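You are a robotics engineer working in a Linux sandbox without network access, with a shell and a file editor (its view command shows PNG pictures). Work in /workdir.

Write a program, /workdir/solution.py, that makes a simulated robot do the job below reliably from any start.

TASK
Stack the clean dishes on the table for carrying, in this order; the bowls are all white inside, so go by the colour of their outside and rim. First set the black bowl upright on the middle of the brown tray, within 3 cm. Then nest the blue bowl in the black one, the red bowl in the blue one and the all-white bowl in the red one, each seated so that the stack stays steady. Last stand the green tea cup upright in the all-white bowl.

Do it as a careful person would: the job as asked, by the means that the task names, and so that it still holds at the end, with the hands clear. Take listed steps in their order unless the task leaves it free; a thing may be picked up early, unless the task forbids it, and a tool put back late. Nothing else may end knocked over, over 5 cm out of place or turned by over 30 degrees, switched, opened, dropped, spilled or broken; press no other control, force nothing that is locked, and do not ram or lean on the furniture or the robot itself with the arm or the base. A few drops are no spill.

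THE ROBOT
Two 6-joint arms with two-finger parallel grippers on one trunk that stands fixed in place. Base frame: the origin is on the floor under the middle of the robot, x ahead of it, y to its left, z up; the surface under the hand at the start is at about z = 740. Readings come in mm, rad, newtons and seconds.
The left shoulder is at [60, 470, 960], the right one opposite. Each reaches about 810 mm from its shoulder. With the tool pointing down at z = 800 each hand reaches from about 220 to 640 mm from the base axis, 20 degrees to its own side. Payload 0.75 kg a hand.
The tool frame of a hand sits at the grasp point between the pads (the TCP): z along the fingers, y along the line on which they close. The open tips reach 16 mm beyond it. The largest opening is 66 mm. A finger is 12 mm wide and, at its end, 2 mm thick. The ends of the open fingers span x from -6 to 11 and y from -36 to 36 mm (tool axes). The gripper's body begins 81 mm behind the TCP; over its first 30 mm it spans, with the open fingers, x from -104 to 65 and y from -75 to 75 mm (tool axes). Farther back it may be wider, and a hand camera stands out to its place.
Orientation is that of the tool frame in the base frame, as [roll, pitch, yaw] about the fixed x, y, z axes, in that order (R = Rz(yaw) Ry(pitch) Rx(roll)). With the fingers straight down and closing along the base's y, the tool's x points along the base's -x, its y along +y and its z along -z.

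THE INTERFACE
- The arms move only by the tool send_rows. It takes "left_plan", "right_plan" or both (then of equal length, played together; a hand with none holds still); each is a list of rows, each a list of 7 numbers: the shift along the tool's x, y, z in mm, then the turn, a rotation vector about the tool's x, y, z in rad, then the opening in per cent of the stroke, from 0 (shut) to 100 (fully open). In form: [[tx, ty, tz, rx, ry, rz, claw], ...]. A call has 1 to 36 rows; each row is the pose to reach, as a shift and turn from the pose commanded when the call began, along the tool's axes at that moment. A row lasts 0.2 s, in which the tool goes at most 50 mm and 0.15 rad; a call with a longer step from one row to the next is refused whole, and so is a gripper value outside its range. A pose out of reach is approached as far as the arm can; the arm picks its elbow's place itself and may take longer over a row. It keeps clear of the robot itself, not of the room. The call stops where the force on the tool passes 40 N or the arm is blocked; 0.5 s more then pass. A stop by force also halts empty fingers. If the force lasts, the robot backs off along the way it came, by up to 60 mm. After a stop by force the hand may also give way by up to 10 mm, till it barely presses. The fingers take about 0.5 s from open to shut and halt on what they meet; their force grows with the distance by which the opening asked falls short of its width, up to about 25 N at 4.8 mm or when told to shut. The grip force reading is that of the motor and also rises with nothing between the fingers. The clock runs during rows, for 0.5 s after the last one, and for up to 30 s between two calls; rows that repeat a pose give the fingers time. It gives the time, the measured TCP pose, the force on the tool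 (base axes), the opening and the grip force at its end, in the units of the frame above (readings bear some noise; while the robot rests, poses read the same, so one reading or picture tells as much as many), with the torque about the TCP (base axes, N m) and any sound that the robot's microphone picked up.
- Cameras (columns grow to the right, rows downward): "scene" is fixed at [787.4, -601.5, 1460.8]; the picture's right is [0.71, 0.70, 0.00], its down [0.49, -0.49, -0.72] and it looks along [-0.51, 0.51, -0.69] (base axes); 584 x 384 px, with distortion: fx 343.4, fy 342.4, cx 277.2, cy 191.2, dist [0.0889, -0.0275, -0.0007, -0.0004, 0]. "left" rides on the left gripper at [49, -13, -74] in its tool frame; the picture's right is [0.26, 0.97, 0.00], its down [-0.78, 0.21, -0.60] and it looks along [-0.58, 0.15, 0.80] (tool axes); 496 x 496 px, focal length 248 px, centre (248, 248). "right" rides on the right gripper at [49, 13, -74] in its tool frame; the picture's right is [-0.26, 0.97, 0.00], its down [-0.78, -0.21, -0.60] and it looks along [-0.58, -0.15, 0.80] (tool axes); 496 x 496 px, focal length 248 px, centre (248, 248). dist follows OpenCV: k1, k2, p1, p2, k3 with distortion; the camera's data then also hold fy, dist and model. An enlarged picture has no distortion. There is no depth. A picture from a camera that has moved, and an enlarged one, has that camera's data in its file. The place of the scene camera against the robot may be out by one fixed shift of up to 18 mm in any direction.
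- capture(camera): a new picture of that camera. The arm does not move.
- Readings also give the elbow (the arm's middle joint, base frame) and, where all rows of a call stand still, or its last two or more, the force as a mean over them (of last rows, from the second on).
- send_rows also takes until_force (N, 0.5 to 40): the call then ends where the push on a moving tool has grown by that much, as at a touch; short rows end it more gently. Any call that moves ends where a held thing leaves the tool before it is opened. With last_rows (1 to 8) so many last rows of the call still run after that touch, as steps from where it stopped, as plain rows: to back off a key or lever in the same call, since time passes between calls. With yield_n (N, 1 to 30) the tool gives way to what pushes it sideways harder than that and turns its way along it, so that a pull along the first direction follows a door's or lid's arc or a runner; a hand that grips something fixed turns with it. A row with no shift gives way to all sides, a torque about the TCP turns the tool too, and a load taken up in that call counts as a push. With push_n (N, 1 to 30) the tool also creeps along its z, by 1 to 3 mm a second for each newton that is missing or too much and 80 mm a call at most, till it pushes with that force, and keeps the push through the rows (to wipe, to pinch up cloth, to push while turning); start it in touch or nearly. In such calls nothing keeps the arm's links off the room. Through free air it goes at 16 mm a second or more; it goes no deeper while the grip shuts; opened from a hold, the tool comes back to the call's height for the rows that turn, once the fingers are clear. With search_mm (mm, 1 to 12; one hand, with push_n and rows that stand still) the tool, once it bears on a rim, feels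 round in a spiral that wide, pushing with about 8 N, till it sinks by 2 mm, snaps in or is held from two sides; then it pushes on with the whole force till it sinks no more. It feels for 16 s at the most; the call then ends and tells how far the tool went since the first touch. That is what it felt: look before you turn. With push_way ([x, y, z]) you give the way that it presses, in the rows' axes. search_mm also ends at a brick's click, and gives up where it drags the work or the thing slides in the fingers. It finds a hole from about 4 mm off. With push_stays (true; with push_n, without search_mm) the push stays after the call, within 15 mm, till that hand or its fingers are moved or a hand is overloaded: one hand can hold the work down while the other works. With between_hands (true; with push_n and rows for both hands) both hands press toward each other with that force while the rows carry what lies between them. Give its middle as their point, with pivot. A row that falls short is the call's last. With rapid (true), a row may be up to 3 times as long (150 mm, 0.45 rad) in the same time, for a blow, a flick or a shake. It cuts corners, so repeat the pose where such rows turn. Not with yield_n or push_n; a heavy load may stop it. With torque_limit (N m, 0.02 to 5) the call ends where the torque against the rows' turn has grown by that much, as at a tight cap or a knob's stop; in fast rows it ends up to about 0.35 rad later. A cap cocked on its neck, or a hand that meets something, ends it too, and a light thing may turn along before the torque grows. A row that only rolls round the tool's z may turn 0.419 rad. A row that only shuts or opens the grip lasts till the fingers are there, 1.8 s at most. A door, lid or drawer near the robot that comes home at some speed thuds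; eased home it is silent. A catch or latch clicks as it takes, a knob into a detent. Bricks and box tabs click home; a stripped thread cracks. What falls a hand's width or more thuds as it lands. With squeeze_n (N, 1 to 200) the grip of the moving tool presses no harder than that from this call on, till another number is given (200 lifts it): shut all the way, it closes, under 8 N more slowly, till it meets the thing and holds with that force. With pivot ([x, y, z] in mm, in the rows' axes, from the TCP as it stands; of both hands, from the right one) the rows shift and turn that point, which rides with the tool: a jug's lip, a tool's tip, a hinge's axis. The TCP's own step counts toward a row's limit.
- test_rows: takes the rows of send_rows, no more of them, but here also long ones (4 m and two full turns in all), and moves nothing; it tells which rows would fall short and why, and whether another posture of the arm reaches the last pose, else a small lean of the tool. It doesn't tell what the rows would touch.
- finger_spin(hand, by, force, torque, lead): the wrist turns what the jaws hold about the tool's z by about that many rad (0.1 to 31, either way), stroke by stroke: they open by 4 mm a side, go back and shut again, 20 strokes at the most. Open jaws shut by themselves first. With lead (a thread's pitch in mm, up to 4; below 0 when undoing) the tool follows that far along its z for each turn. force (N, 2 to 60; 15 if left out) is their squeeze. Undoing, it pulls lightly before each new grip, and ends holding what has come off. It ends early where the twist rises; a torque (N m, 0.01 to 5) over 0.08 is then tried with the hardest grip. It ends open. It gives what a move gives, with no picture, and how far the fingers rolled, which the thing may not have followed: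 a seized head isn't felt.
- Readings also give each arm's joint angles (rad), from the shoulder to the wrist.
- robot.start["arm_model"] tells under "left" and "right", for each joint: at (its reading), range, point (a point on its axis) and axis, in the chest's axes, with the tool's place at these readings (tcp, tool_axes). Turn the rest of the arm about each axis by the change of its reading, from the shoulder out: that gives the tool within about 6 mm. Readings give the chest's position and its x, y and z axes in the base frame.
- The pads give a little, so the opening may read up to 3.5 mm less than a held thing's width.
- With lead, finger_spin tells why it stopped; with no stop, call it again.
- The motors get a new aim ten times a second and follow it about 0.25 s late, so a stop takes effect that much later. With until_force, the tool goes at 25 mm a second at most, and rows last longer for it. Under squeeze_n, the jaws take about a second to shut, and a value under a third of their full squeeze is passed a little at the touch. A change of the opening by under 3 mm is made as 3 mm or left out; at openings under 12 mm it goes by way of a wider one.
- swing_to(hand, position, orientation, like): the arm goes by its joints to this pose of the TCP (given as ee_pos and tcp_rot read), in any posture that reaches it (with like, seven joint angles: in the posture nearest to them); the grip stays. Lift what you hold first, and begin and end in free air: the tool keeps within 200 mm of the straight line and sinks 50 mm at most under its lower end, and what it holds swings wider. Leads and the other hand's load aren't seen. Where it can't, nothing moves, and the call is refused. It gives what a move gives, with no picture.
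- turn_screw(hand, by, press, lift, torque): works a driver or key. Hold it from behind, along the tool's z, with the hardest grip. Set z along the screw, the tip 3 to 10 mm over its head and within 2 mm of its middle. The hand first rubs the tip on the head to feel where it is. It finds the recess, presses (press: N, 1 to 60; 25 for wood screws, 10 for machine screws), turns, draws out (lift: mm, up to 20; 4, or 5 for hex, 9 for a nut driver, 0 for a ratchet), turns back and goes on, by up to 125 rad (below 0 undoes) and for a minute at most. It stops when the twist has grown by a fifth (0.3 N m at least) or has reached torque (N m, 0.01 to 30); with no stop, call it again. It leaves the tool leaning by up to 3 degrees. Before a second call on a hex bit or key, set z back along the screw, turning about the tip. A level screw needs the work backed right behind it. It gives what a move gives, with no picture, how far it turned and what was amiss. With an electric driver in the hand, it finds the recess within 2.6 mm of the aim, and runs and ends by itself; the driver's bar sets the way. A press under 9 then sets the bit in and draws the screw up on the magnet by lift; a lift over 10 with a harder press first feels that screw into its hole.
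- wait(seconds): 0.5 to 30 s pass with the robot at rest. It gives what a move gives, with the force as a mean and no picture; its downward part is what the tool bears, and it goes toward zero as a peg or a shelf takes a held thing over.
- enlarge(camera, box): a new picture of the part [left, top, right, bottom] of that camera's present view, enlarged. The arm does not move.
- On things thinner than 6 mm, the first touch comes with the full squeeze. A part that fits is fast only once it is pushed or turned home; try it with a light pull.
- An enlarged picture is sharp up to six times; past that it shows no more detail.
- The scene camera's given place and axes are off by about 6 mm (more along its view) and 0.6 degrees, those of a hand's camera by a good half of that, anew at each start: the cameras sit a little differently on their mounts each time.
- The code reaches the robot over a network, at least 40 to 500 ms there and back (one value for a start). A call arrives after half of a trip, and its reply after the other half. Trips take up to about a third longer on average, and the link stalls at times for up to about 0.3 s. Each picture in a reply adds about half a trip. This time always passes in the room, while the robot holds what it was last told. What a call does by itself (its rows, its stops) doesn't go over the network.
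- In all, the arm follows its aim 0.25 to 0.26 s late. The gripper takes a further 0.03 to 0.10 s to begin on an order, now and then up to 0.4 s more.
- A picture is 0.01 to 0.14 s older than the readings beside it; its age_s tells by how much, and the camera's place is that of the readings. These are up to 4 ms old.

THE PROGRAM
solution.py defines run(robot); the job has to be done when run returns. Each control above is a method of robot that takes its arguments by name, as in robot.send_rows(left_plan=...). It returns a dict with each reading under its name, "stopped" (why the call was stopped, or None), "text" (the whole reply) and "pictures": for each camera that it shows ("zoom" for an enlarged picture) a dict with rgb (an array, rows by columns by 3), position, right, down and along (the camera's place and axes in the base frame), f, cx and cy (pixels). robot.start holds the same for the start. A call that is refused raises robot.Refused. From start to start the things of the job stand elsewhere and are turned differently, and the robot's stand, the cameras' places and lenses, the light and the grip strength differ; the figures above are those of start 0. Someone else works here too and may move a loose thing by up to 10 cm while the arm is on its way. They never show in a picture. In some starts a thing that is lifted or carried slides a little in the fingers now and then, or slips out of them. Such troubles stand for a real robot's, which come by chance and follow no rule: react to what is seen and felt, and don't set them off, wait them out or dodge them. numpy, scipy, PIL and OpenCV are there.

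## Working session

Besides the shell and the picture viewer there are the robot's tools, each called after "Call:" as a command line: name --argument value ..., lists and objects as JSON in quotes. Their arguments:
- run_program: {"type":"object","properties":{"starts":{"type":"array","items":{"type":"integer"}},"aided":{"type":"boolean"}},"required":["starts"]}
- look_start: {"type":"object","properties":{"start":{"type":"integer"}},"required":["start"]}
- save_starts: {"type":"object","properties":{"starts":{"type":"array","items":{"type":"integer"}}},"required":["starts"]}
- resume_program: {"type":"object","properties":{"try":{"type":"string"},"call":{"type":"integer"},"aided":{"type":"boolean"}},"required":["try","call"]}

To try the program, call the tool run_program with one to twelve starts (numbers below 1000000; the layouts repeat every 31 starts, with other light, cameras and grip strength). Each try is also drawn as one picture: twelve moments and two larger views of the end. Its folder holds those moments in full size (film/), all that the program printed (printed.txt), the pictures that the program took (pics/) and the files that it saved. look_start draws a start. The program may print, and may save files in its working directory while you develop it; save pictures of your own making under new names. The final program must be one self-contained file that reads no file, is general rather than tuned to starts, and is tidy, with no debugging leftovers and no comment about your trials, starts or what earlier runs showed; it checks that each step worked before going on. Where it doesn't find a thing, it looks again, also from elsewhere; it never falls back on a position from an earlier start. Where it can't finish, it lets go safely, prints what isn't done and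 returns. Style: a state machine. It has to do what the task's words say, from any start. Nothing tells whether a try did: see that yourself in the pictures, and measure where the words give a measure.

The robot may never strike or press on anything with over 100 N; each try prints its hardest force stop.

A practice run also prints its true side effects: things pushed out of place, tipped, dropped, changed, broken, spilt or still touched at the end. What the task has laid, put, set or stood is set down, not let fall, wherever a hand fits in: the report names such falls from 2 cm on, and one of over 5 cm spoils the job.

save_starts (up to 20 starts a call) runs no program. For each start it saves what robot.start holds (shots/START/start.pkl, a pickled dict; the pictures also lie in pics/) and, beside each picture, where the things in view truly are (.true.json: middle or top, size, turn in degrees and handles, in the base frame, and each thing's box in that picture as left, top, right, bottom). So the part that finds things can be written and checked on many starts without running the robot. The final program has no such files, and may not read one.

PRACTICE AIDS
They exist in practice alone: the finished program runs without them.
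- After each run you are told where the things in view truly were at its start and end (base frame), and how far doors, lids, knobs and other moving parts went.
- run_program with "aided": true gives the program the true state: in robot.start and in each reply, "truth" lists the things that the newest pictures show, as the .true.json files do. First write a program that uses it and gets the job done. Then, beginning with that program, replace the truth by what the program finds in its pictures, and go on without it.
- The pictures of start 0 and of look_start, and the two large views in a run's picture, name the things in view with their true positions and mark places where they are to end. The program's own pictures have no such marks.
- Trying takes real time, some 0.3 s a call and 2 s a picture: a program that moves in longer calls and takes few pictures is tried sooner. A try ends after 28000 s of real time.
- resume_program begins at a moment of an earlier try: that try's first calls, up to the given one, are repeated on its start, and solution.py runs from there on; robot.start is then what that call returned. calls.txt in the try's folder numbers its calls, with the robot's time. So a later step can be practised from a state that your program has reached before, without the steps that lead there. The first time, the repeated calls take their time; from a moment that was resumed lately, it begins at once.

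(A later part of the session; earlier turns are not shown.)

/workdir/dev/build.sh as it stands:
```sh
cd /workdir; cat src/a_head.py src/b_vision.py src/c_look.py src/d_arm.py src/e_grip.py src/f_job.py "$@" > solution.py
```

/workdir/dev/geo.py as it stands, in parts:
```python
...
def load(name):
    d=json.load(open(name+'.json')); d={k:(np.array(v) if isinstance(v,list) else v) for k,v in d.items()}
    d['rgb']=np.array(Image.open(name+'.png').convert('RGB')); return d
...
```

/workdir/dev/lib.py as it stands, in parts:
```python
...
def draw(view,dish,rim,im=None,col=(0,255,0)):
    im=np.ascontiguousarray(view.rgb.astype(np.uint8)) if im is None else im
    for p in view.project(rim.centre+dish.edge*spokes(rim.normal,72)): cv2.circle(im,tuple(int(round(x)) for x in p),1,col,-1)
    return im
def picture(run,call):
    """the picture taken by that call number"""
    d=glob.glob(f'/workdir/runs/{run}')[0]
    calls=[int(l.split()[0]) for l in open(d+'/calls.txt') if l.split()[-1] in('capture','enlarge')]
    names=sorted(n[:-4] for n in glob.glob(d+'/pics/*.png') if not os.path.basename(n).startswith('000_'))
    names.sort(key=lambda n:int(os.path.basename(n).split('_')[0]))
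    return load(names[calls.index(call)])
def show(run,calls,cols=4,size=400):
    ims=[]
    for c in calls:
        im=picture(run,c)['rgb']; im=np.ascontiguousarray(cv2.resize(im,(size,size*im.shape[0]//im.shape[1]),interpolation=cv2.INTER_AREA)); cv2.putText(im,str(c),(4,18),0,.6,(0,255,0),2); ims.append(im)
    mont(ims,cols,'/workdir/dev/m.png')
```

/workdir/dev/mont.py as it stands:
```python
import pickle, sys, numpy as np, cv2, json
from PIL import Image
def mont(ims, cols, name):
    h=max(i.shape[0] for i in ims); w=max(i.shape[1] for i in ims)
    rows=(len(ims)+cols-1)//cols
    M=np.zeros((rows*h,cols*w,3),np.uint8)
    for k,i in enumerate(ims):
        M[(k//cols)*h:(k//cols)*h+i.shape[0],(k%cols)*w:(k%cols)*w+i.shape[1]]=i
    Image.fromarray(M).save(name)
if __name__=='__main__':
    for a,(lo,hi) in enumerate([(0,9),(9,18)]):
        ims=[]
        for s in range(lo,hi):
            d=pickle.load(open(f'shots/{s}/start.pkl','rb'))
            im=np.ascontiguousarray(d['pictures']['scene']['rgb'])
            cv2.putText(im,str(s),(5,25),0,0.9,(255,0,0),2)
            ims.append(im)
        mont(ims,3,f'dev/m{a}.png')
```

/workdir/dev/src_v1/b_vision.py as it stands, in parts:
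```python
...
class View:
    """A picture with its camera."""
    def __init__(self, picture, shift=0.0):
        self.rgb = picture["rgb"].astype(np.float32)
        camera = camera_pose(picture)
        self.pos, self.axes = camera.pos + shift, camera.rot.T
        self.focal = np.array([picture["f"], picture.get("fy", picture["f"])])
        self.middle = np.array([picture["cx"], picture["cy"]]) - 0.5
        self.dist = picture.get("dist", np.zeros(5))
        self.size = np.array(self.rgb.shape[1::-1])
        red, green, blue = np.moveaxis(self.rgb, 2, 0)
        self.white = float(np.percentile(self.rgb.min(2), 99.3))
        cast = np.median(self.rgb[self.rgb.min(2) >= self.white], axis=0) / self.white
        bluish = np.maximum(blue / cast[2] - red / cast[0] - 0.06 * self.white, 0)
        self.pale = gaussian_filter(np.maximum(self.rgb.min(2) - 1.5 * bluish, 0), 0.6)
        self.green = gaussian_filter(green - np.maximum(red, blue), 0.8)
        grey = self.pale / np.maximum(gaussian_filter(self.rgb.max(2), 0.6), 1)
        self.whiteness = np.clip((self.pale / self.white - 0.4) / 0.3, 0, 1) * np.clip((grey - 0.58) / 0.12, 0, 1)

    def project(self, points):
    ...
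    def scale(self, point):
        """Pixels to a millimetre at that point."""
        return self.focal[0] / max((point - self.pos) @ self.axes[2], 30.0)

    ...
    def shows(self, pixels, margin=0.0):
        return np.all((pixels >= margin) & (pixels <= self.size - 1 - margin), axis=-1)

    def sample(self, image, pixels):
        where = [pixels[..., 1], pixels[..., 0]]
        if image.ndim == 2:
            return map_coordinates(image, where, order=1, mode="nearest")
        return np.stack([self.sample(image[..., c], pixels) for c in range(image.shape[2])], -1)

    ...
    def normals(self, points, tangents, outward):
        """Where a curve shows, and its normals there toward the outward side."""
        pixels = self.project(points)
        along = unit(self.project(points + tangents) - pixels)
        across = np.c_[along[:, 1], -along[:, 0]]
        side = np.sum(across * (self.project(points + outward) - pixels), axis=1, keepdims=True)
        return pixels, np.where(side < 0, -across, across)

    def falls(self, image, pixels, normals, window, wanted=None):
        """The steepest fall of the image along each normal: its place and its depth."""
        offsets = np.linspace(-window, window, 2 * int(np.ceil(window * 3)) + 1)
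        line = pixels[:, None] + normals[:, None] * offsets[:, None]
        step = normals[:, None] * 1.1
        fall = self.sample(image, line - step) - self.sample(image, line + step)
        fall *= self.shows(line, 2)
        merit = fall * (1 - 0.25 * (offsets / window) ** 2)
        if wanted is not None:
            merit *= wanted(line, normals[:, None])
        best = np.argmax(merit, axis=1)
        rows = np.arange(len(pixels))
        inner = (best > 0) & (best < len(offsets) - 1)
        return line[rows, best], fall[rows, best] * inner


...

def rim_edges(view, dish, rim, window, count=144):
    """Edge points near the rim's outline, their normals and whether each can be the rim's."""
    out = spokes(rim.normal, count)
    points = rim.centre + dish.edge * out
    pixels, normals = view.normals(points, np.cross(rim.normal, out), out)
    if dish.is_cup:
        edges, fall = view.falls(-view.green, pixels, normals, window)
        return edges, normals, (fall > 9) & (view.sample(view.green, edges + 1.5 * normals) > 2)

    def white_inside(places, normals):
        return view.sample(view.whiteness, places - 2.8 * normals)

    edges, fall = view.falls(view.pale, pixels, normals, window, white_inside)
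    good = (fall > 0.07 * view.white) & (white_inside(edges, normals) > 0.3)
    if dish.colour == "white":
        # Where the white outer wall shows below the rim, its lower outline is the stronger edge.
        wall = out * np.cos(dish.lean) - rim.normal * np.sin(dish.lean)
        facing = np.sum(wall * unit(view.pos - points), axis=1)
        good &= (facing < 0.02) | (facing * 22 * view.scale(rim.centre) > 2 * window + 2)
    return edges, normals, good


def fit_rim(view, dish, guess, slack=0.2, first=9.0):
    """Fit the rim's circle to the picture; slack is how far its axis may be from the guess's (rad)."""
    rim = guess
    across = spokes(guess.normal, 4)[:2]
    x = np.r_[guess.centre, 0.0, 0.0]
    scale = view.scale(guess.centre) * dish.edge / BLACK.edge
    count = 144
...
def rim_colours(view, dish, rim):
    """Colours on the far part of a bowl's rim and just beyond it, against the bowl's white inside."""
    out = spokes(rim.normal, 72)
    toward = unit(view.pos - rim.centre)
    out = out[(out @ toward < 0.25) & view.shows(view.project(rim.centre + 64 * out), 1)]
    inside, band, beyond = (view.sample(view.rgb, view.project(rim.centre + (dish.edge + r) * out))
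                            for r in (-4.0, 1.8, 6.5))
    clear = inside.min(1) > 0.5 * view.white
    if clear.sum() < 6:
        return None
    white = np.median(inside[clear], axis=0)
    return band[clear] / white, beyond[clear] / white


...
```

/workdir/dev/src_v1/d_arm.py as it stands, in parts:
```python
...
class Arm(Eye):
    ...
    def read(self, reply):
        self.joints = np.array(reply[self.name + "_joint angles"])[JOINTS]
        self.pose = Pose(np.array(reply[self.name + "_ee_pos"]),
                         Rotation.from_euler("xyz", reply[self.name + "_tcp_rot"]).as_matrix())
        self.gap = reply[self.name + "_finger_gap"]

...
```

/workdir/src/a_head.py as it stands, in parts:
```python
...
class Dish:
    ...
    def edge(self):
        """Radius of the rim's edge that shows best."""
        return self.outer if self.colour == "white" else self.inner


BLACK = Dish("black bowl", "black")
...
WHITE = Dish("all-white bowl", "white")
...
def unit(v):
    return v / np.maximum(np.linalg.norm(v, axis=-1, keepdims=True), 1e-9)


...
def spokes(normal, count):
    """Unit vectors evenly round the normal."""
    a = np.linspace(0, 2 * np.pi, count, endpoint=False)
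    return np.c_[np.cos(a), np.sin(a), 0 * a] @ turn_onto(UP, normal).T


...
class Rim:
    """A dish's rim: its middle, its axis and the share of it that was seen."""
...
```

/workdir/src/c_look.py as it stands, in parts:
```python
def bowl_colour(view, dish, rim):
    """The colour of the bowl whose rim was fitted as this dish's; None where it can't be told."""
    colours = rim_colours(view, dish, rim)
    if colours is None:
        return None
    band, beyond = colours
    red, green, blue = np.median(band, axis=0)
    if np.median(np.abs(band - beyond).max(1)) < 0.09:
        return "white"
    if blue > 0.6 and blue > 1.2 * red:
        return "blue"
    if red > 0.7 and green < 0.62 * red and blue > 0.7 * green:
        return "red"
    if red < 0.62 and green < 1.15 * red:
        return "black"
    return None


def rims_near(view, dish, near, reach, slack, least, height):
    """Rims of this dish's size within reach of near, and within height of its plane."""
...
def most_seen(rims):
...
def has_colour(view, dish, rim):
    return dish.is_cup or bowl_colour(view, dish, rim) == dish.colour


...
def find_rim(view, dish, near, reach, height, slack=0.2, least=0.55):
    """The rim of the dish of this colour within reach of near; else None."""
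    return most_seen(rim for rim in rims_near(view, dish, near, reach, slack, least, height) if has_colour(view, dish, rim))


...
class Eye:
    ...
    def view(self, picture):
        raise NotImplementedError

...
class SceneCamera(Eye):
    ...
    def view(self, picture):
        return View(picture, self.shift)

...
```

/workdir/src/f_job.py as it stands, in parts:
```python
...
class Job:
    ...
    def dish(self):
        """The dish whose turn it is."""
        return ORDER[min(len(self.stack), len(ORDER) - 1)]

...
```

View /workdir/dev/m.png

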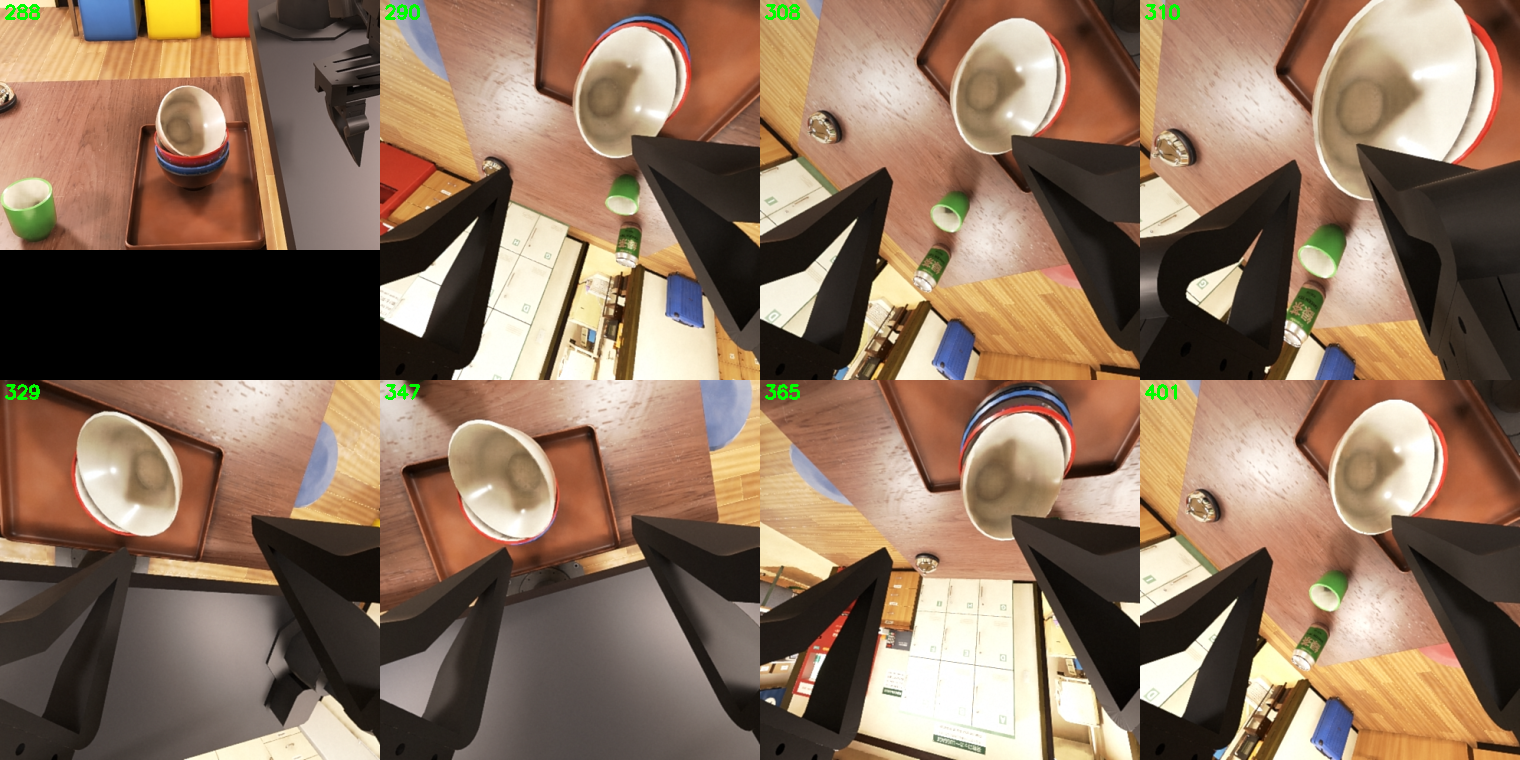

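```bash
cd /workdir/dev; grep -n -E "#(27[0-9]|28[0-9]|29[0-9]|30[0-9]|31[0-9]|32[0-9]) " ../runs/014_start33/trace.txt | grep -v find_dishes | cut -c1-200; python3 -c "
from lib import *
show('014_start33',[286,289,295,318],4,380)
"; cat geo.py
```

```text
210:SURVEY #271 t441
212:   #284 stack_fault red NONE  TRUE [375 -50 849]t41y169 [358 -54 811]t5y-64
213:SEARCH #284 t448
214:   #286 lying white at [368. -55. 857.] [] 1.6s TRUE [375 -50 849]t41y169 [358 -54 811]t5y-64
215:   #289 lying white at [368. -55. 857.] [] 2.5s TRUE [375 -50 849]t41y169 [358 -54 811]t5y-64
216:   #292 lying white at [368. -55. 857.] ['[364. -56. 869.] n[-57. -20.  80.] s0.81'] 0.2s TRUE [375 -50 849]t41y169 [358 -54 811]t5y-64
217:CHOOSE #293 t476
219:WATCH #293 t476
220:REACH #293 t476
221:   #295 reach white NONE  TRUE [375 -50 849]t41y169 [358 -54 811]t5y-64
223:RECOVER #295 t480
224:SURVEY #295 t480
226:   #307 stack_fault red NONE  TRUE [375 -50 849]t41y169 [358 -54 811]t5y-64
227:SEARCH #307 t484
228:   #309 lying white at [368. -55. 857.] [] 1.3s TRUE [375 -50 849]t41y169 [358 -54 811]t5y-64
229:   #312 lying white at [368. -55. 857.] [] 2.3s TRUE [375 -50 849]t41y169 [358 -54 811]t5y-64
230:   #315 lying white at [368. -55. 857.] ['[364. -56. 870.] n[-57. -20.  80.] s0.81'] 0.2s TRUE [375 -50 849]t41y169 [358 -54 811]t5y-64
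231:CHOOSE #316 t511
233:WATCH #316 t511
234:REACH #316 t511
235:   #318 reach white NONE  TRUE [375 -50 849]t41y169 [358 -54 811]t5y-64
237:RECOVER #318 t519
238:SURVEY #318 t519
import json, numpy as np, cv2, pickle
from PIL import Image
from scipy.optimize import least_squares
from scipy.ndimage import map_coordinates
np.set_printoptions(precision=2, suppress=True, linewidth=200)
def load(name):
    d=json.load(open(name+'.json')); d={k:(np.array(v) if isinstance(v,list) else v) for k,v in d.items()}
    d['rgb']=np.array(Image.open(name+'.png').convert('RGB')); return d
def axes(P):
    M=np.array([P['right'],P['down'],P['along']]); u,_,v=np.linalg.svd(M); return u@v
def proj(P,X):
    d=(np.asarray(X,float)-P['position'])@axes(P).T
    x=d[...,0]/d[...,2];y=d[...,1]/d[...,2]
    if 'dist' in P:
        k1,k2,p1,p2,k3=P['dist']; r2=x*x+y*y; s=1+k1*r2+k2*r2**2+k3*r2**3
        x,y=x*s+2*p1*x*y+p2*(r2+2*x*x), y*s+p1*(r2+2*y*y)+2*p2*x*y
    return np.stack([P['cx']+P['f']*x,P['cy']+P.get('fy',P['f'])*y],-1)
def circ(c,r,n=120):
    a=np.linspace(0,2*np.pi,n,endpoint=False); return np.array(c)+np.c_[r*np.cos(a),r*np.sin(a),0*a]
```

View /workdir/dev/m.png

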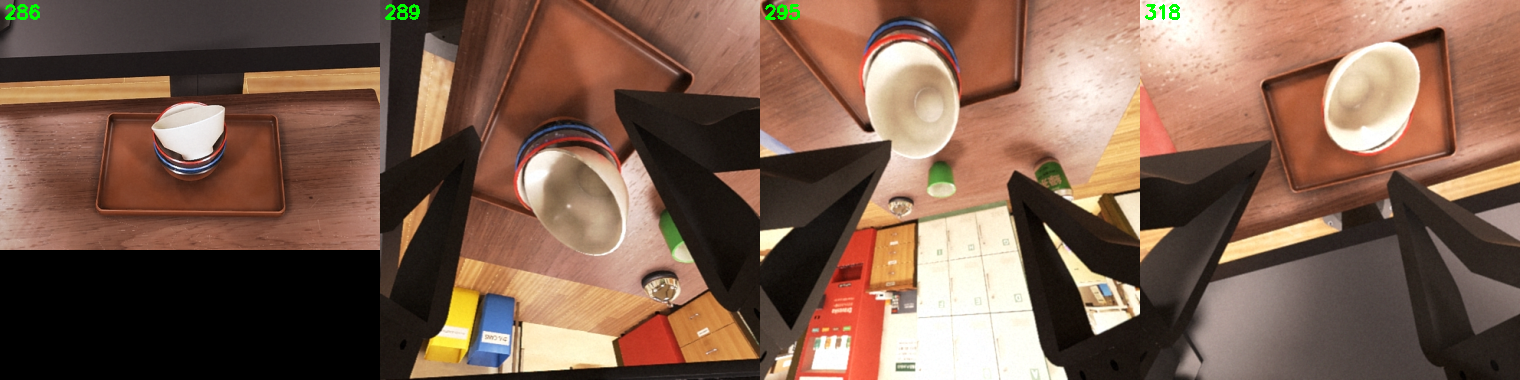

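```bash
cd /workdir/dev; cat > t19.py <<'E'
from lib import *
n44=unit(np.array([-.49,.48,.73])); n33=unit(np.array([-.57,-.2,.8]))
cases=[('014_start44',c,Rim(np.array([315.,-69,856]),n44)) for c in (288,290,308,329,347,365,401)]+[('014_start44',310,Rim(np.array([310.,-51,875]),n44))]+[('014_start33',c,Rim(np.array([364.,-56,869]),n33)) for c in (289,295,318)]
ims=[]
for run,c,near in cases:
    v=View(picture(run,c)); im=None; print(run,c)
    rs=list(rims_near(v,WHITE,near,45,0.15,0.2,40))
    for r in rs:
        col=rim_colours(v,WHITE,r)
        print('   ',r.centre.round(),r.normal.round(2),round(r.seen,2),bowl_colour(v,WHITE,r),None if col is None else (len(col[0]),np.median(col[0],0),np.median(np.abs(col[0]-col[1]).max(1)).round(2)))
    r=most_seen(rs)
    im=draw(v,WHITE,near,col=(255,0,0))
    if r: im=draw(v,WHITE,r,im)
    ims.append(cv2.resize(im,(380,380*im.shape[0]//im.shape[1]),interpolation=cv2.INTER_AREA))
mont(ims,4,'m.png')
E
python3 t19.py
```

```text
014_start44 288
    [316. -69. 856.] [-0.49  0.48  0.73] 0.62 white (45, array([0.72, 0.49, 0.4 ], dtype=float32), np.float32(0.06))
    [316. -70. 856.] [-0.49  0.48  0.73] 0.62 white (45, array([0.72, 0.49, 0.4 ], dtype=float32), np.float32(0.06))
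014_start44 290
    [314. -53. 875.] [-0.53  0.55  0.64] 0.64 black (40, array([0.54, 0.36, 0.31], dtype=float32), np.float32(0.35))
    [314. -53. 875.] [-0.53  0.55  0.64] 0.65 black (40, array([0.54, 0.36, 0.31], dtype=float32), np.float32(0.35))
014_start44 308
    [312. -52. 874.] [-0.52  0.56  0.64] 0.64 black (36, array([0.61, 0.44, 0.38], dtype=float32), np.float32(0.24))
    [309. -50. 877.] [-0.44  0.5   0.74] 0.48 white (32, array([0.67, 0.4 , 0.31], dtype=float32), np.float32(0.08))
014_start44 329
    [316. -52. 875.] [-0.53  0.55  0.64] 0.68 black (45, array([0.61, 0.4 , 0.29], dtype=float32), np.float32(0.12))
    [314. -50. 877.] [-0.46  0.46  0.76] 0.39 None (32, array([0.68, 0.33, 0.25], dtype=float32), np.float32(0.13))
014_start44 347
    [316. -49. 878.] [-0.54  0.54  0.65] 0.64 None (45, array([0.68, 0.56, 0.55], dtype=float32), np.float32(0.21))
    [313. -47. 881.] [-0.48  0.43  0.76] 0.35 red (34, array([0.74, 0.4 , 0.43], dtype=float32), np.float32(0.17))
014_start44 365
    [315. -49. 878.] [-0.56  0.53  0.64] 0.49 black (25, array([0.61, 0.29, 0.25], dtype=float32), np.float32(0.52))
014_start44 401
    [312. -53. 874.] [-0.52  0.57  0.64] 0.63 None (39, array([0.62, 0.43, 0.36], dtype=float32), np.float32(0.2))
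    [309. -50. 878.] [-0.43  0.52  0.73] 0.53 white (33, array([0.69, 0.42, 0.34], dtype=float32), np.float32(0.07))
014_start44 310
    [307. -47. 873.] [-0.53  0.37  0.76] 0.33 red (17, array([0.96, 0.35, 0.28], dtype=float32), np.float32(0.21))
    [308. -47. 871.] [-0.49  0.38  0.78] 0.26 red (19, array([0.96, 0.35, 0.28], dtype=float32), np.float32(0.21))
014_start33 289
    [366. -62. 866.] [-0.61 -0.23  0.76] 0.59 white (41, array([0.88, 0.74, 0.78], dtype=float32), np.float32(0.06))
    [363. -38. 891.] [-0.49 -0.21  0.84] 0.36 white (40, array([0.86, 0.78, 0.77], dtype=float32), np.float32(0.05))
014_start33 295
    [376. -57. 877.] [-0.66 -0.27  0.71] 0.66 None (44, array([0.67, 0.46, 0.4 ], dtype=float32), np.float32(0.13))
    [376. -58. 877.] [-0.66 -0.27  0.71] 0.66 None (44, array([0.67, 0.46, 0.4 ], dtype=float32), np.float32(0.13))
014_start33 318
    [368. -58. 876.] [-0.59 -0.16  0.79] 0.41 None (34, array([0.67, 0.35, 0.27], dtype=float32), np.float32(0.12))
    [370. -56. 875.] [-0.68 -0.25  0.69] 0.69 white (45, array([0.65, 0.37, 0.28], dtype=float32), np.float32(0.09))
```

View /workdir/dev/m.png

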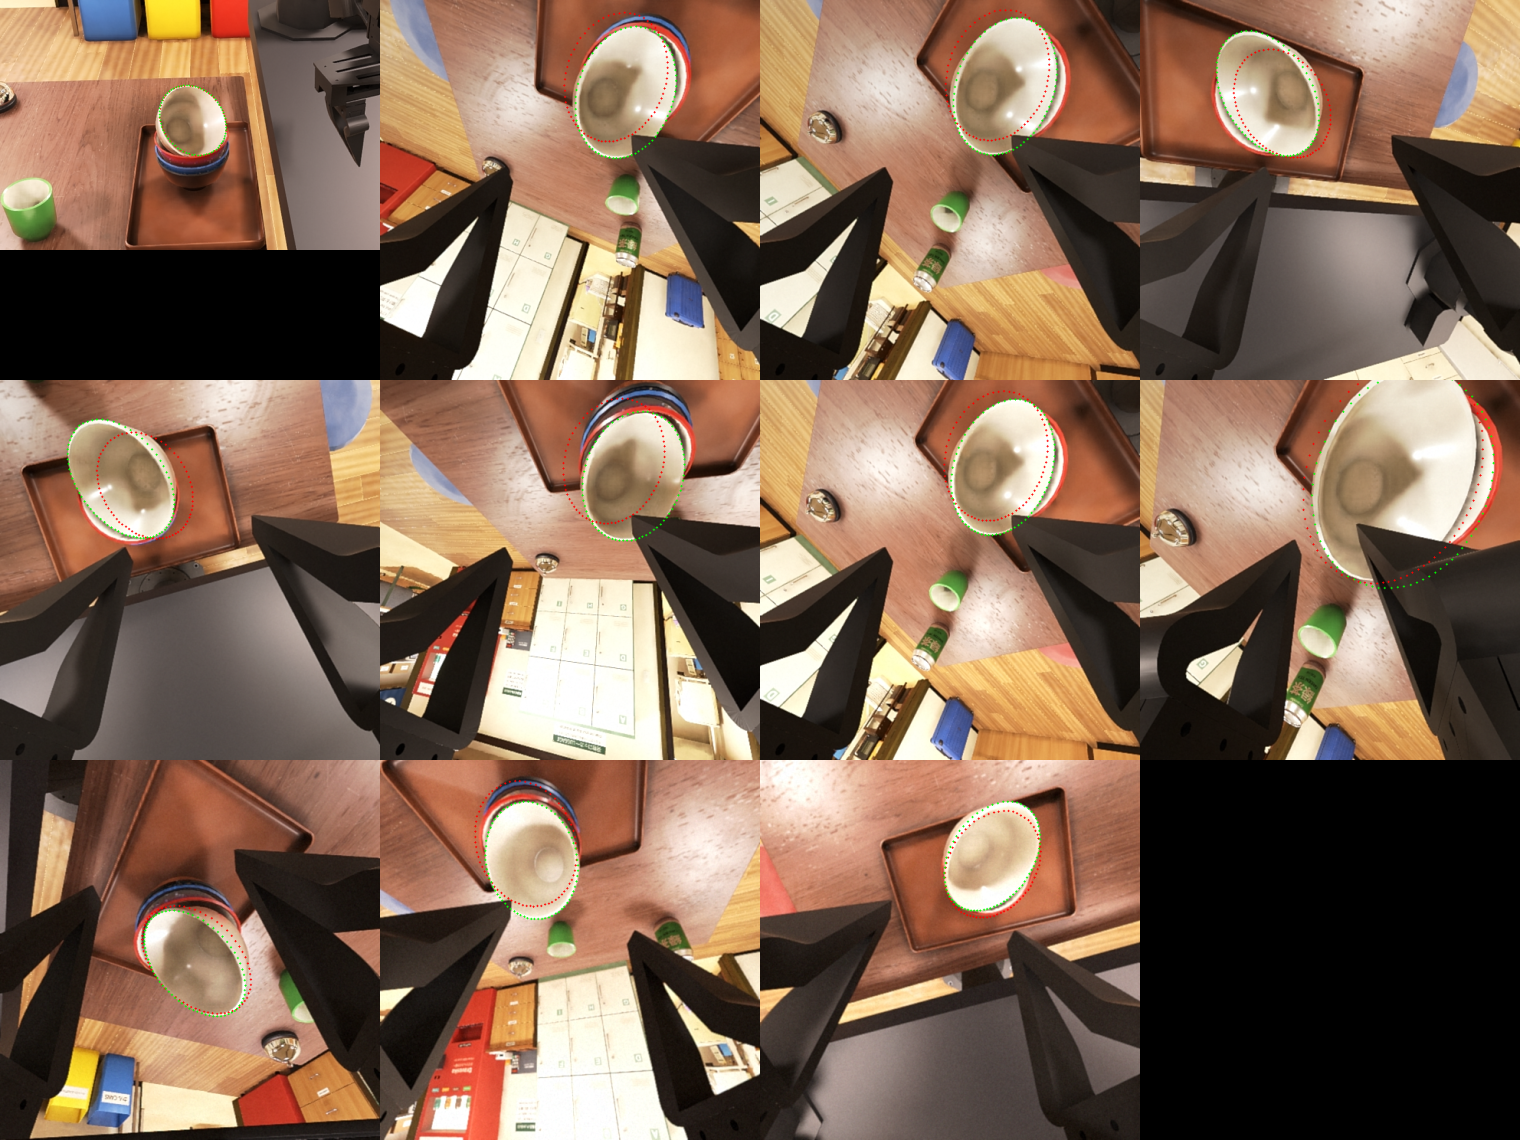

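```bash
cd /workdir/dev; cat t14.py; echo ------; cat t15.py; echo -----; cat t16.py; ls -la colours.pkl samples.pkl
```

```text
from lib import *
# data set: every bowl rim in the pictures of traced runs, labelled by the trace
import re
D=[]
for d in sorted(glob.glob('/workdir/runs/*/trace.txt')):
    run=d.split('/')[-2]
    if run<'011': continue
    for l in open(d):
        m=re.match(r'\s+#(\d+) (find_dishes|reach|watch|check) (black|blue|red|white) \[([^\]]*)\]',l)
        if not m: continue
        dish=[x for x in ORDER if x.colour==m[3]][0]; c=np.array(m[4].split(),float)
        v=View(picture(run,int(m[1])))
        r=most_seen(rims_near(v,dish,Rim(c,UP),25,.2,.4,40))
        if r is not None: D.append((run,int(m[1]),m[2],dish.colour,r.centre,r.normal))
D.append(('012_start8',133,'find_dishes','white',np.array([604.,-157,804]),UP))
pickle.dump(D,open('colours.pkl','wb')); print(len(D))
v=View(picture('012_start8',133)); r=most_seen(rims_near(v,WHITE,Rim(D[-1][4],UP),25,.2,.4,40)); print(r,bowl_colour(v,WHITE,r)); b,o=rim_colours(v,WHITE,r); print(np.median(b,0),np.abs(b-o).max(1))
------
from lib import *
D=pickle.load(open('colours.pkl','rb')); S=[]
for run,call,who,col,c,n in D:
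    v=View(picture(run,call))
    for model in (BLACK,WHITE):
        own=WHITE if col=='white' else BLACK
        cc=v.pos+(c-v.pos)*model.edge/own.edge
        r=fit_rim(v,model,Rim(cc,n),.2)
        if r is None or r.seen<.45: continue
        out=spokes(r.normal,72); pts=r.centre+model.edge*out
        wall=out*np.cos(model.lean)-r.normal*np.sin(model.lean); facing=np.sum(wall*unit(v.pos-pts),1)
        inside,band,beyond=(v.sample(v.rgb,v.project(r.centre+(model.edge+k)*out)) for k in(-4,1.8,6.5))
        clear=(inside.min(1)>.5*v.white)&v.shows(v.project(r.centre+64*out),1)
        w=np.median(inside[clear],0)
        S.append((run,call,who,col,model.colour,v.scale(r.centre),band[clear]/w,beyond[clear]/w,facing[clear],bowl_colour(v,model,r)))
pickle.dump(S,open('samples.pkl','wb'))
-----
from lib import *
S=pickle.load(open('samples.pkl','rb'))
print('old wrong',[(s[0],s[1],s[2],s[3],s[4],round(s[5],1),s[-1]) for s in S if s[-1]!=s[3]])
for col in('black','blue','red','white'):
  for name,sel in(('near',lambda f:f>.1),('far',lambda f:f<0)):
    for lo,hi in((0,1),(1,9)):
        B=[(s[6][sel(s[8])],s[7][sel(s[8])]) for s in S if s[3]==col and lo<s[5]<=hi and (s[4]=='white')==(col=='white')]
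        b=np.vstack([x[0] for x in B]); o=np.vstack([x[1] for x in B])
        if len(b)<5: continue
        q=lambda x:np.percentile(x,[5,50,95])
        print(col,name,hi,len(b),'R',q(b[:,0]),'B/R',q(b[:,2]/b[:,0]),'G/R',q(b[:,1]/b[:,0]),'diff',q(np.abs(b-o).max(1)))
-rw-r--r-- 1 agent agent   37554 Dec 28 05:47 colours.pkl
-rw-r--r-- 1 agent agent 1398656 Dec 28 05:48 samples.pkl
```

```bash
cd /workdir/dev; cat > t20.py <<'E'
from lib import *
S=pickle.load(open('samples.pkl','rb'))
# add the cocked cases
n44=unit(np.array([-.49,.48,.73])); n33=unit(np.array([-.57,-.2,.8]))
cases=[('014_start44',c,Rim(np.array([315.,-69,856]),n44)) for c in (288,290,308,329,347,365,401)]+[('014_start33',c,Rim(np.array([364.,-56,869]),n33)) for c in (289,295,318)]
X=[]
for run,c,near in cases:
    v=View(picture(run,c))
    for model in (BLACK,WHITE):
        r=most_seen(rims_near(v,model,near,45,0.15,0.2,40))
        out=spokes(r.normal,72); pts=r.centre+model.edge*out
        wall=out*np.cos(model.lean)-r.normal*np.sin(model.lean); facing=np.sum(wall*unit(v.pos-pts),1)
        inside,band,beyond=(v.sample(v.rgb,v.project(r.centre+(model.edge+k)*out)) for k in(-4,1.8,6.5))
        clear=(inside.min(1)>.5*v.white)&v.shows(v.project(r.centre+64*out),1)
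        w=np.median(inside[clear],0)
        X.append((run,c,'cocked','cocked',model.colour,v.scale(r.centre),band[clear]/w,beyond[clear]/w,facing[clear],''))
S+=X
for lim in (0,-0.1):
 for q in (20,30,40,50):
  print('facing<',lim,'quantile',q)
  for col in('black','blue','red','white','cocked'):
    for m in ('black','white'):
        v=[np.percentile(np.abs(s[6]-s[7]).max(1)[s[8]<lim],q) for s in S if s[3]==col and s[4]==m and (s[8]<lim).sum()>5]
        print('   ',col,m,len(v),np.percentile(v,[0,2,50,98,100]),end=' ')
    print()
E
python3 t20.py
```

```text
Traceback (most recent call last):
  File "/workdir/dev/t20.py", line 11, in <module>
    out=spokes(r.normal,72); pts=r.centre+model.edge*out
               ^^^^^^^^
AttributeError: 'NoneType' object has no attribute 'normal'
```

```bash
cd /workdir/dev; sed -i 's/^        out=spokes(r.normal,72)/        if r is None: continue\n        out=spokes(r.normal,72)/' t20.py; python3 t20.py
```

```text
facing< 0 quantile 20
    black black 51 [0.09 0.09 0.16 0.23 0.25]     black white 51 [0.09 0.09 0.17 0.25 0.35] 
    blue black 62 [0.09 0.12 0.41 0.61 0.72]     blue white 62 [0.1  0.13 0.41 0.61 0.74] 
    red black 85 [0.07 0.1  0.22 0.45 0.45]     red white 85 [0.07 0.09 0.22 0.45 0.45] 
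    white black 88 [0.01 0.01 0.02 0.04 0.07]     white white 88 [0.01 0.01 0.02 0.04 0.07] 
    cocked black 9 [0.02 0.02 0.03 0.2  0.2 ]     cocked white 10 [0.02 0.02 0.03 0.13 0.15] 
facing< 0 quantile 30
    black black 51 [0.11 0.11 0.2  0.27 0.28]     black white 51 [0.1  0.11 0.19 0.28 0.38] 
    blue black 62 [0.14 0.19 0.45 0.7  0.75]     blue white 62 [0.18 0.2  0.45 0.72 0.76] 
    red black 85 [0.09 0.12 0.25 0.47 0.48]     red white 85 [0.08 0.12 0.25 0.46 0.47] 
    white black 88 [0.01 0.01 0.02 0.05 0.09]     white white 88 [0.01 0.01 0.02 0.05 0.09] 
    cocked black 9 [0.03 0.03 0.04 0.32 0.34]     cocked white 10 [0.03 0.03 0.04 0.35 0.42] 
facing< 0 quantile 40
    black black 51 [0.12 0.14 0.22 0.36 0.36]     black white 51 [0.12 0.13 0.22 0.4  0.41] 
    blue black 62 [0.17 0.25 0.51 0.76 0.77]     blue white 62 [0.22 0.26 0.52 0.76 0.77] 
    red black 85 [0.1  0.15 0.27 0.48 0.51]     red white 85 [0.1  0.14 0.27 0.48 0.52] 
    white black 88 [0.02 0.02 0.03 0.06 0.09]     white white 88 [0.01 0.02 0.03 0.06 0.09] 
    cocked black 9 [0.04 0.04 0.06 0.41 0.43]     cocked white 10 [0.04 0.04 0.06 0.44 0.49] 
facing< 0 quantile 50
    black black 51 [0.15 0.16 0.24 0.46 0.47]     black white 51 [0.15 0.15 0.24 0.44 0.46] 
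    blue black 62 [0.26 0.3  0.54 0.79 0.79]     blue white 62 [0.29 0.31 0.54 0.78 0.78] 
    red black 85 [0.13 0.17 0.29 0.51 0.6 ]     red white 85 [0.13 0.17 0.31 0.52 0.61] 
    white black 88 [0.02 0.02 0.04 0.06 0.1 ]     white white 88 [0.02 0.02 0.03 0.07 0.11] 
    cocked black 9 [0.07 0.07 0.1  0.51 0.54]     cocked white 10 [0.06 0.06 0.1  0.48 0.51] 
facing< -0.1 quantile 20
    black black 51 [0.09 0.11 0.17 0.26 0.27]     black white 51 [0.09 0.1  0.16 0.27 0.34] 
    blue black 62 [0.08 0.11 0.4  0.62 0.75]     blue white 62 [0.1  0.13 0.41 0.61 0.75] 
    red black 85 [0.07 0.09 0.22 0.45 0.46]     red white 85 [0.07 0.09 0.23 0.45 0.46] 
    white black 88 [0.01 0.01 0.02 0.04 0.07]     white white 88 [0.01 0.01 0.02 0.04 0.07] 
    cocked black 9 [0.02 0.02 0.03 0.23 0.23]     cocked white 10 [0.02 0.02 0.03 0.16 0.18] 
facing< -0.1 quantile 30
    black black 51 [0.12 0.12 0.19 0.28 0.29]     black white 51 [0.11 0.11 0.19 0.3  0.38] 
    blue black 62 [0.12 0.17 0.42 0.7  0.76]     blue white 62 [0.14 0.17 0.43 0.71 0.76] 
    red black 85 [0.08 0.12 0.25 0.46 0.49]     red white 85 [0.08 0.11 0.26 0.46 0.49] 
    white black 88 [0.01 0.01 0.02 0.05 0.09]     white white 88 [0.01 0.01 0.02 0.05 0.09] 
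    cocked black 9 [0.03 0.03 0.04 0.36 0.38]     cocked white 10 [0.03 0.03 0.04 0.36 0.42] 
facing< -0.1 quantile 40
    black black 51 [0.13 0.15 0.22 0.34 0.36]     black white 51 [0.13 0.15 0.21 0.41 0.42] 
    blue black 62 [0.16 0.24 0.5  0.76 0.78]     blue white 62 [0.19 0.25 0.5  0.76 0.78] 
    red black 85 [0.1  0.15 0.27 0.48 0.59]     red white 85 [0.1  0.13 0.28 0.47 0.59] 
    white black 88 [0.02 0.02 0.03 0.06 0.1 ]     white white 88 [0.01 0.02 0.03 0.06 0.1 ] 
    cocked black 9 [0.04 0.04 0.08 0.48 0.52]     cocked white 10 [0.04 0.04 0.06 0.45 0.5 ] 
facing< -0.1 quantile 50
    black black 51 [0.15 0.17 0.24 0.48 0.5 ]     black white 51 [0.15 0.17 0.23 0.47 0.5 ] 
    blue black 62 [0.26 0.28 0.54 0.79 0.8 ]     blue white 62 [0.26 0.29 0.53 0.79 0.79] 
    red black 85 [0.12 0.17 0.29 0.5  0.62]     red white 85 [0.12 0.16 0.3  0.51 0.62] 
    white black 88 [0.02 0.02 0.03 0.06 0.1 ]     white white 88 [0.02 0.02 0.04 0.07 0.11] 
    cocked black 9 [0.07 0.07 0.13 0.52 0.55]     cocked white 10 [0.06 0.06 0.12 0.49 0.52] 
```

```bash
cd /workdir; python3 - <<'E'
import re
p='src/b_vision.py'; s=open(p).read()
s=s.replace("""        grey = self.pale / np.maximum(gaussian_filter(self.rgb.max(2), 0.6), 1)
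        self.whiteness = np.clip((self.pale / self.white - 0.4) / 0.3, 0, 1) * np.clip((grey - 0.58) / 0.12, 0, 1)
""","""        self.grey = np.clip((self.pale / np.maximum(gaussian_filter(self.rgb.max(2), 0.6), 1) - 0.58) / 0.12, 0, 1)
""")
s=s.replace("""    def white_inside(places, normals):
        return view.sample(view.whiteness, places - 2.8 * normals)

    edges, fall = view.falls(view.pale, pixels, normals, window, white_inside)
    good = (fall > 0.07 * view.white) & (white_inside(edges, normals) > 0.3)
    if dish.colour == "white":
        # Where the white outer wall shows below the rim, its lower outline is the stronger edge.
        wall = out * np.cos(dish.lean) - rim.normal * np.sin(dish.lean)
""","""    wall = out * np.cos(dish.lean) - rim.normal * np.sin(dish.lean)
    white = view.white * np.clip(1 - wall[:, 2:], 0.65, 1)        # an inside that faces down lies in shade

    def white_inside(places):
        inside = places - 2.8 * normals[:, None]
        return np.clip((view.sample(view.pale, inside) / white - 0.4) / 0.3, 0, 1) * view.sample(view.grey, inside)

    edges, fall = view.falls(view.pale, pixels, normals, window, white_inside)
    good = (fall > 0.07 * view.white) & (white_inside(edges[:, None])[:, 0] > 0.3)
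    if dish.colour == "white":
        # Where the white outer wall shows below the rim, its lower outline is the stronger edge.
""")
s=s.replace("merit *= wanted(line, normals[:, None])","merit *= wanted(line)")
open(p,'w').write(s)
p='src/c_look.py'; s=open(p).read()
s=s.replace("""    if np.median(np.abs(band - beyond).max(1)) < 0.09:
""","""    if np.percentile(np.abs(band - beyond).max(1), 40) < 0.09:
""")
s=s.replace("""    \"\"\"The rim of the dish of this colour within reach of near; else None.\"\"\"
    return most_seen(rim for rim in rims_near(view, dish, near, reach, slack, least, height) if has_colour(view, dish, rim))
""","""    \"\"\"The dish's rim within reach of near, known by its colour or by the tilt at which it lies; else None.\"\"\"
    return most_seen(rim for rim in rims_near(view, dish, near, reach, slack, least, height)
                     if near.tilt > 0.55 or has_colour(view, dish, rim))
""")
s=s.replace("""    return most_seen(rim for rim in rims_near(view, dish, near, reach, slack, least, height)
""","""    return most_seen(rim for rim in rims_near(view, dish, near, reach, slack, least, height)
""")
open(p,'w').write(s)
p='src/b_vision.py'; s=open(p).read()
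s=s.replace("""    out = spokes(rim.normal, 72)
    toward = unit(view.pos - rim.centre)
    out = out[(out @ toward < 0.25) & view.shows(view.project(rim.centre + 64 * out), 1)]
""","""    out = spokes(rim.normal, 72)
    hidden_wall = np.sum(outer_wall(dish, rim, out) * (view.pos - rim.centre - dish.edge * out), axis=1) < 0
    out = out[hidden_wall & view.shows(view.project(rim.centre + 64 * out), 1)]
""")
s=s.replace("""    wall = out * np.cos(dish.lean) - rim.normal * np.sin(dish.lean)
    white =""","""    wall = outer_wall(dish, rim, out)
    white =""")
s=s.replace("""def rim_edges(""","""def outer_wall(dish, rim, out):
    \"\"\"Which way the dish's outside faces below the rim, along these spokes.\"\"\"
    return out * np.cos(dish.lean) - rim.normal * np.sin(dish.lean)


def rim_edges(""")
s=s.replace("Colours on the far part of a bowl's rim and just beyond it, against the bowl's white inside.","Colours on a bowl's rim and just beyond it, where its outside is hidden, against its white inside.")
open(p,'w').write(s)
E
cd dev; sed -i "s/Rim(np.array(\[310.,-51,875\]),n44)/Rim(np.array([312.,-52,874]),unit(np.array([-.52,.56,.64])))/" t19.py; python3 t19.py; cat > t21.py <<'E'
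from lib import *
D=pickle.load(open('colours.pkl','rb')); bad=0;n=0
for run,call,who,col,c,nn in D:
    v=View(picture(run,call))
    for model in (BLACK,WHITE):
        own=WHITE if col=='white' else BLACK
        cc=v.pos+(c-v.pos)*model.edge/own.edge
        r=fit_rim(v,model,Rim(cc,nn),.2)
        if r is None or r.seen<.45: continue
        n+=1; got=bowl_colour(v,model,r)
        if got!=col: b,o=rim_colours(v,model,r); print(run,call,who,col,model.colour,got,np.median(b,0),np.percentile(np.abs(b-o).max(1),[40,50]))
print(n)
E
python3 t21.py
```

```text
014_start44 288
    [316. -70. 856.] [-0.48  0.48  0.73] 0.62 white (47, array([0.73, 0.49, 0.41], dtype=float32), np.float32(0.07))
    [316. -70. 856.] [-0.48  0.48  0.73] 0.62 white (47, array([0.72, 0.49, 0.4 ], dtype=float32), np.float32(0.06))
014_start44 290
    [314. -53. 875.] [-0.53  0.55  0.64] 0.65 None (50, array([0.67, 0.4 , 0.35], dtype=float32), np.float32(0.35))
    [314. -53. 875.] [-0.53  0.55  0.64] 0.65 None (50, array([0.67, 0.4 , 0.35], dtype=float32), np.float32(0.34))
014_start44 308
    [312. -53. 874.] [-0.52  0.56  0.64] 0.62 white (48, array([0.61, 0.44, 0.38], dtype=float32), np.float32(0.07))
    [308. -50. 878.] [-0.42  0.53  0.73] 0.49 white (47, array([0.74, 0.47, 0.41], dtype=float32), np.float32(0.07))
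014_start44 329
    [316. -52. 875.] [-0.53  0.55  0.64] 0.67 white (54, array([0.62, 0.37, 0.27], dtype=float32), np.float32(0.11))
    [314. -50. 876.] [-0.44  0.47  0.76] 0.37 white (49, array([0.63, 0.37, 0.28], dtype=float32), np.float32(0.11))
014_start44 347
    [316. -48. 878.] [-0.54  0.54  0.65] 0.64 None (53, array([0.68, 0.55, 0.55], dtype=float32), np.float32(0.2))
    [313. -46. 881.] [-0.5   0.43  0.75] 0.35 red (46, array([0.72, 0.44, 0.45], dtype=float32), np.float32(0.16))
014_start44 365
    [297. -53. 886.] [-0.52  0.71  0.47] 0.23 white (17, array([1.  , 0.97, 0.89], dtype=float32), np.float32(0.04))
    [315. -49. 877.] [-0.56  0.53  0.64] 0.51 black (32, array([0.6 , 0.31, 0.26], dtype=float32), np.float32(0.51))
014_start44 401
    [312. -53. 874.] [-0.52  0.57  0.64] 0.63 white (50, array([0.62, 0.42, 0.37], dtype=float32), np.float32(0.07))
    [309. -50. 878.] [-0.43  0.52  0.73] 0.5 white (52, array([0.74, 0.46, 0.39], dtype=float32), np.float32(0.05))
014_start44 310
    [309. -50. 871.] [-0.53  0.55  0.65] 0.58 white (34, array([0.6 , 0.49, 0.43], dtype=float32), np.float32(0.17))
    [309. -51. 869.] [-0.53  0.54  0.65] 0.35 None (31, array([0.65, 0.54, 0.5 ], dtype=float32), np.float32(0.31))
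014_start33 289
    [366. -62. 866.] [-0.6  -0.23  0.76] 0.59 white (47, array([0.87, 0.72, 0.77], dtype=float32), np.float32(0.07))
    [363. -39. 891.] [-0.51 -0.23  0.83] 0.34 white (49, array([0.85, 0.73, 0.68], dtype=float32), np.float32(0.08))
014_start33 295
    [376. -58. 877.] [-0.66 -0.27  0.71] 0.67 white (60, array([0.62, 0.47, 0.4 ], dtype=float32), np.float32(0.12))
    [376. -57. 877.] [-0.66 -0.26  0.71] 0.7 white (60, array([0.62, 0.46, 0.4 ], dtype=float32), np.float32(0.13))
014_start33 318
    [368. -58. 876.] [-0.59 -0.16  0.79] 0.44 white (48, array([0.73, 0.37, 0.28], dtype=float32), np.float32(0.1))
    [370. -56. 875.] [-0.68 -0.25  0.69] 0.68 white (54, array([0.65, 0.37, 0.28], dtype=float32), np.float32(0.08))
012_start0 108 watch blue black black [0.59 0.57 0.68] [0.35 0.37]
012_start0 108 watch blue white black [0.6  0.57 0.66] [0.33 0.36]
012_start1 124 watch blue black None [0.69 0.61 0.67] [0.26 0.28]
012_start1 124 watch blue white None [0.69 0.65 0.74] [0.27 0.3 ]
012_start1 183 watch white black None [0.67 0.45 0.34] [0.09 0.1 ]
012_start1 183 watch white white None [0.67 0.45 0.34] [0.09 0.11]
012_start19 94 watch blue black black [0.61 0.53 0.59] [0.17 0.26]
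012_start19 94 watch blue white black [0.6  0.58 0.58] [0.2  0.28]
012_start19 131 watch red black None [0.84 0.52 0.45] [0.23 0.24]
012_start19 131 watch red white None [0.84 0.52 0.45] [0.23 0.24]
012_start8 66 watch black black None [0.71 0.57 0.52] [0.21 0.22]
012_start8 66 watch black white None [0.71 0.58 0.52] [0.21 0.23]
012_start8 97 watch blue black None [0.78 0.78 0.87] [0.25 0.34]
012_start8 97 watch blue white None [0.75 0.79 0.88] [0.25 0.33]
012_start8 147 watch red black None [0.86 0.63 0.6 ] [0.1  0.13]
012_start8 147 watch red white None [0.87 0.64 0.6 ] [0.1  0.13]
572
```

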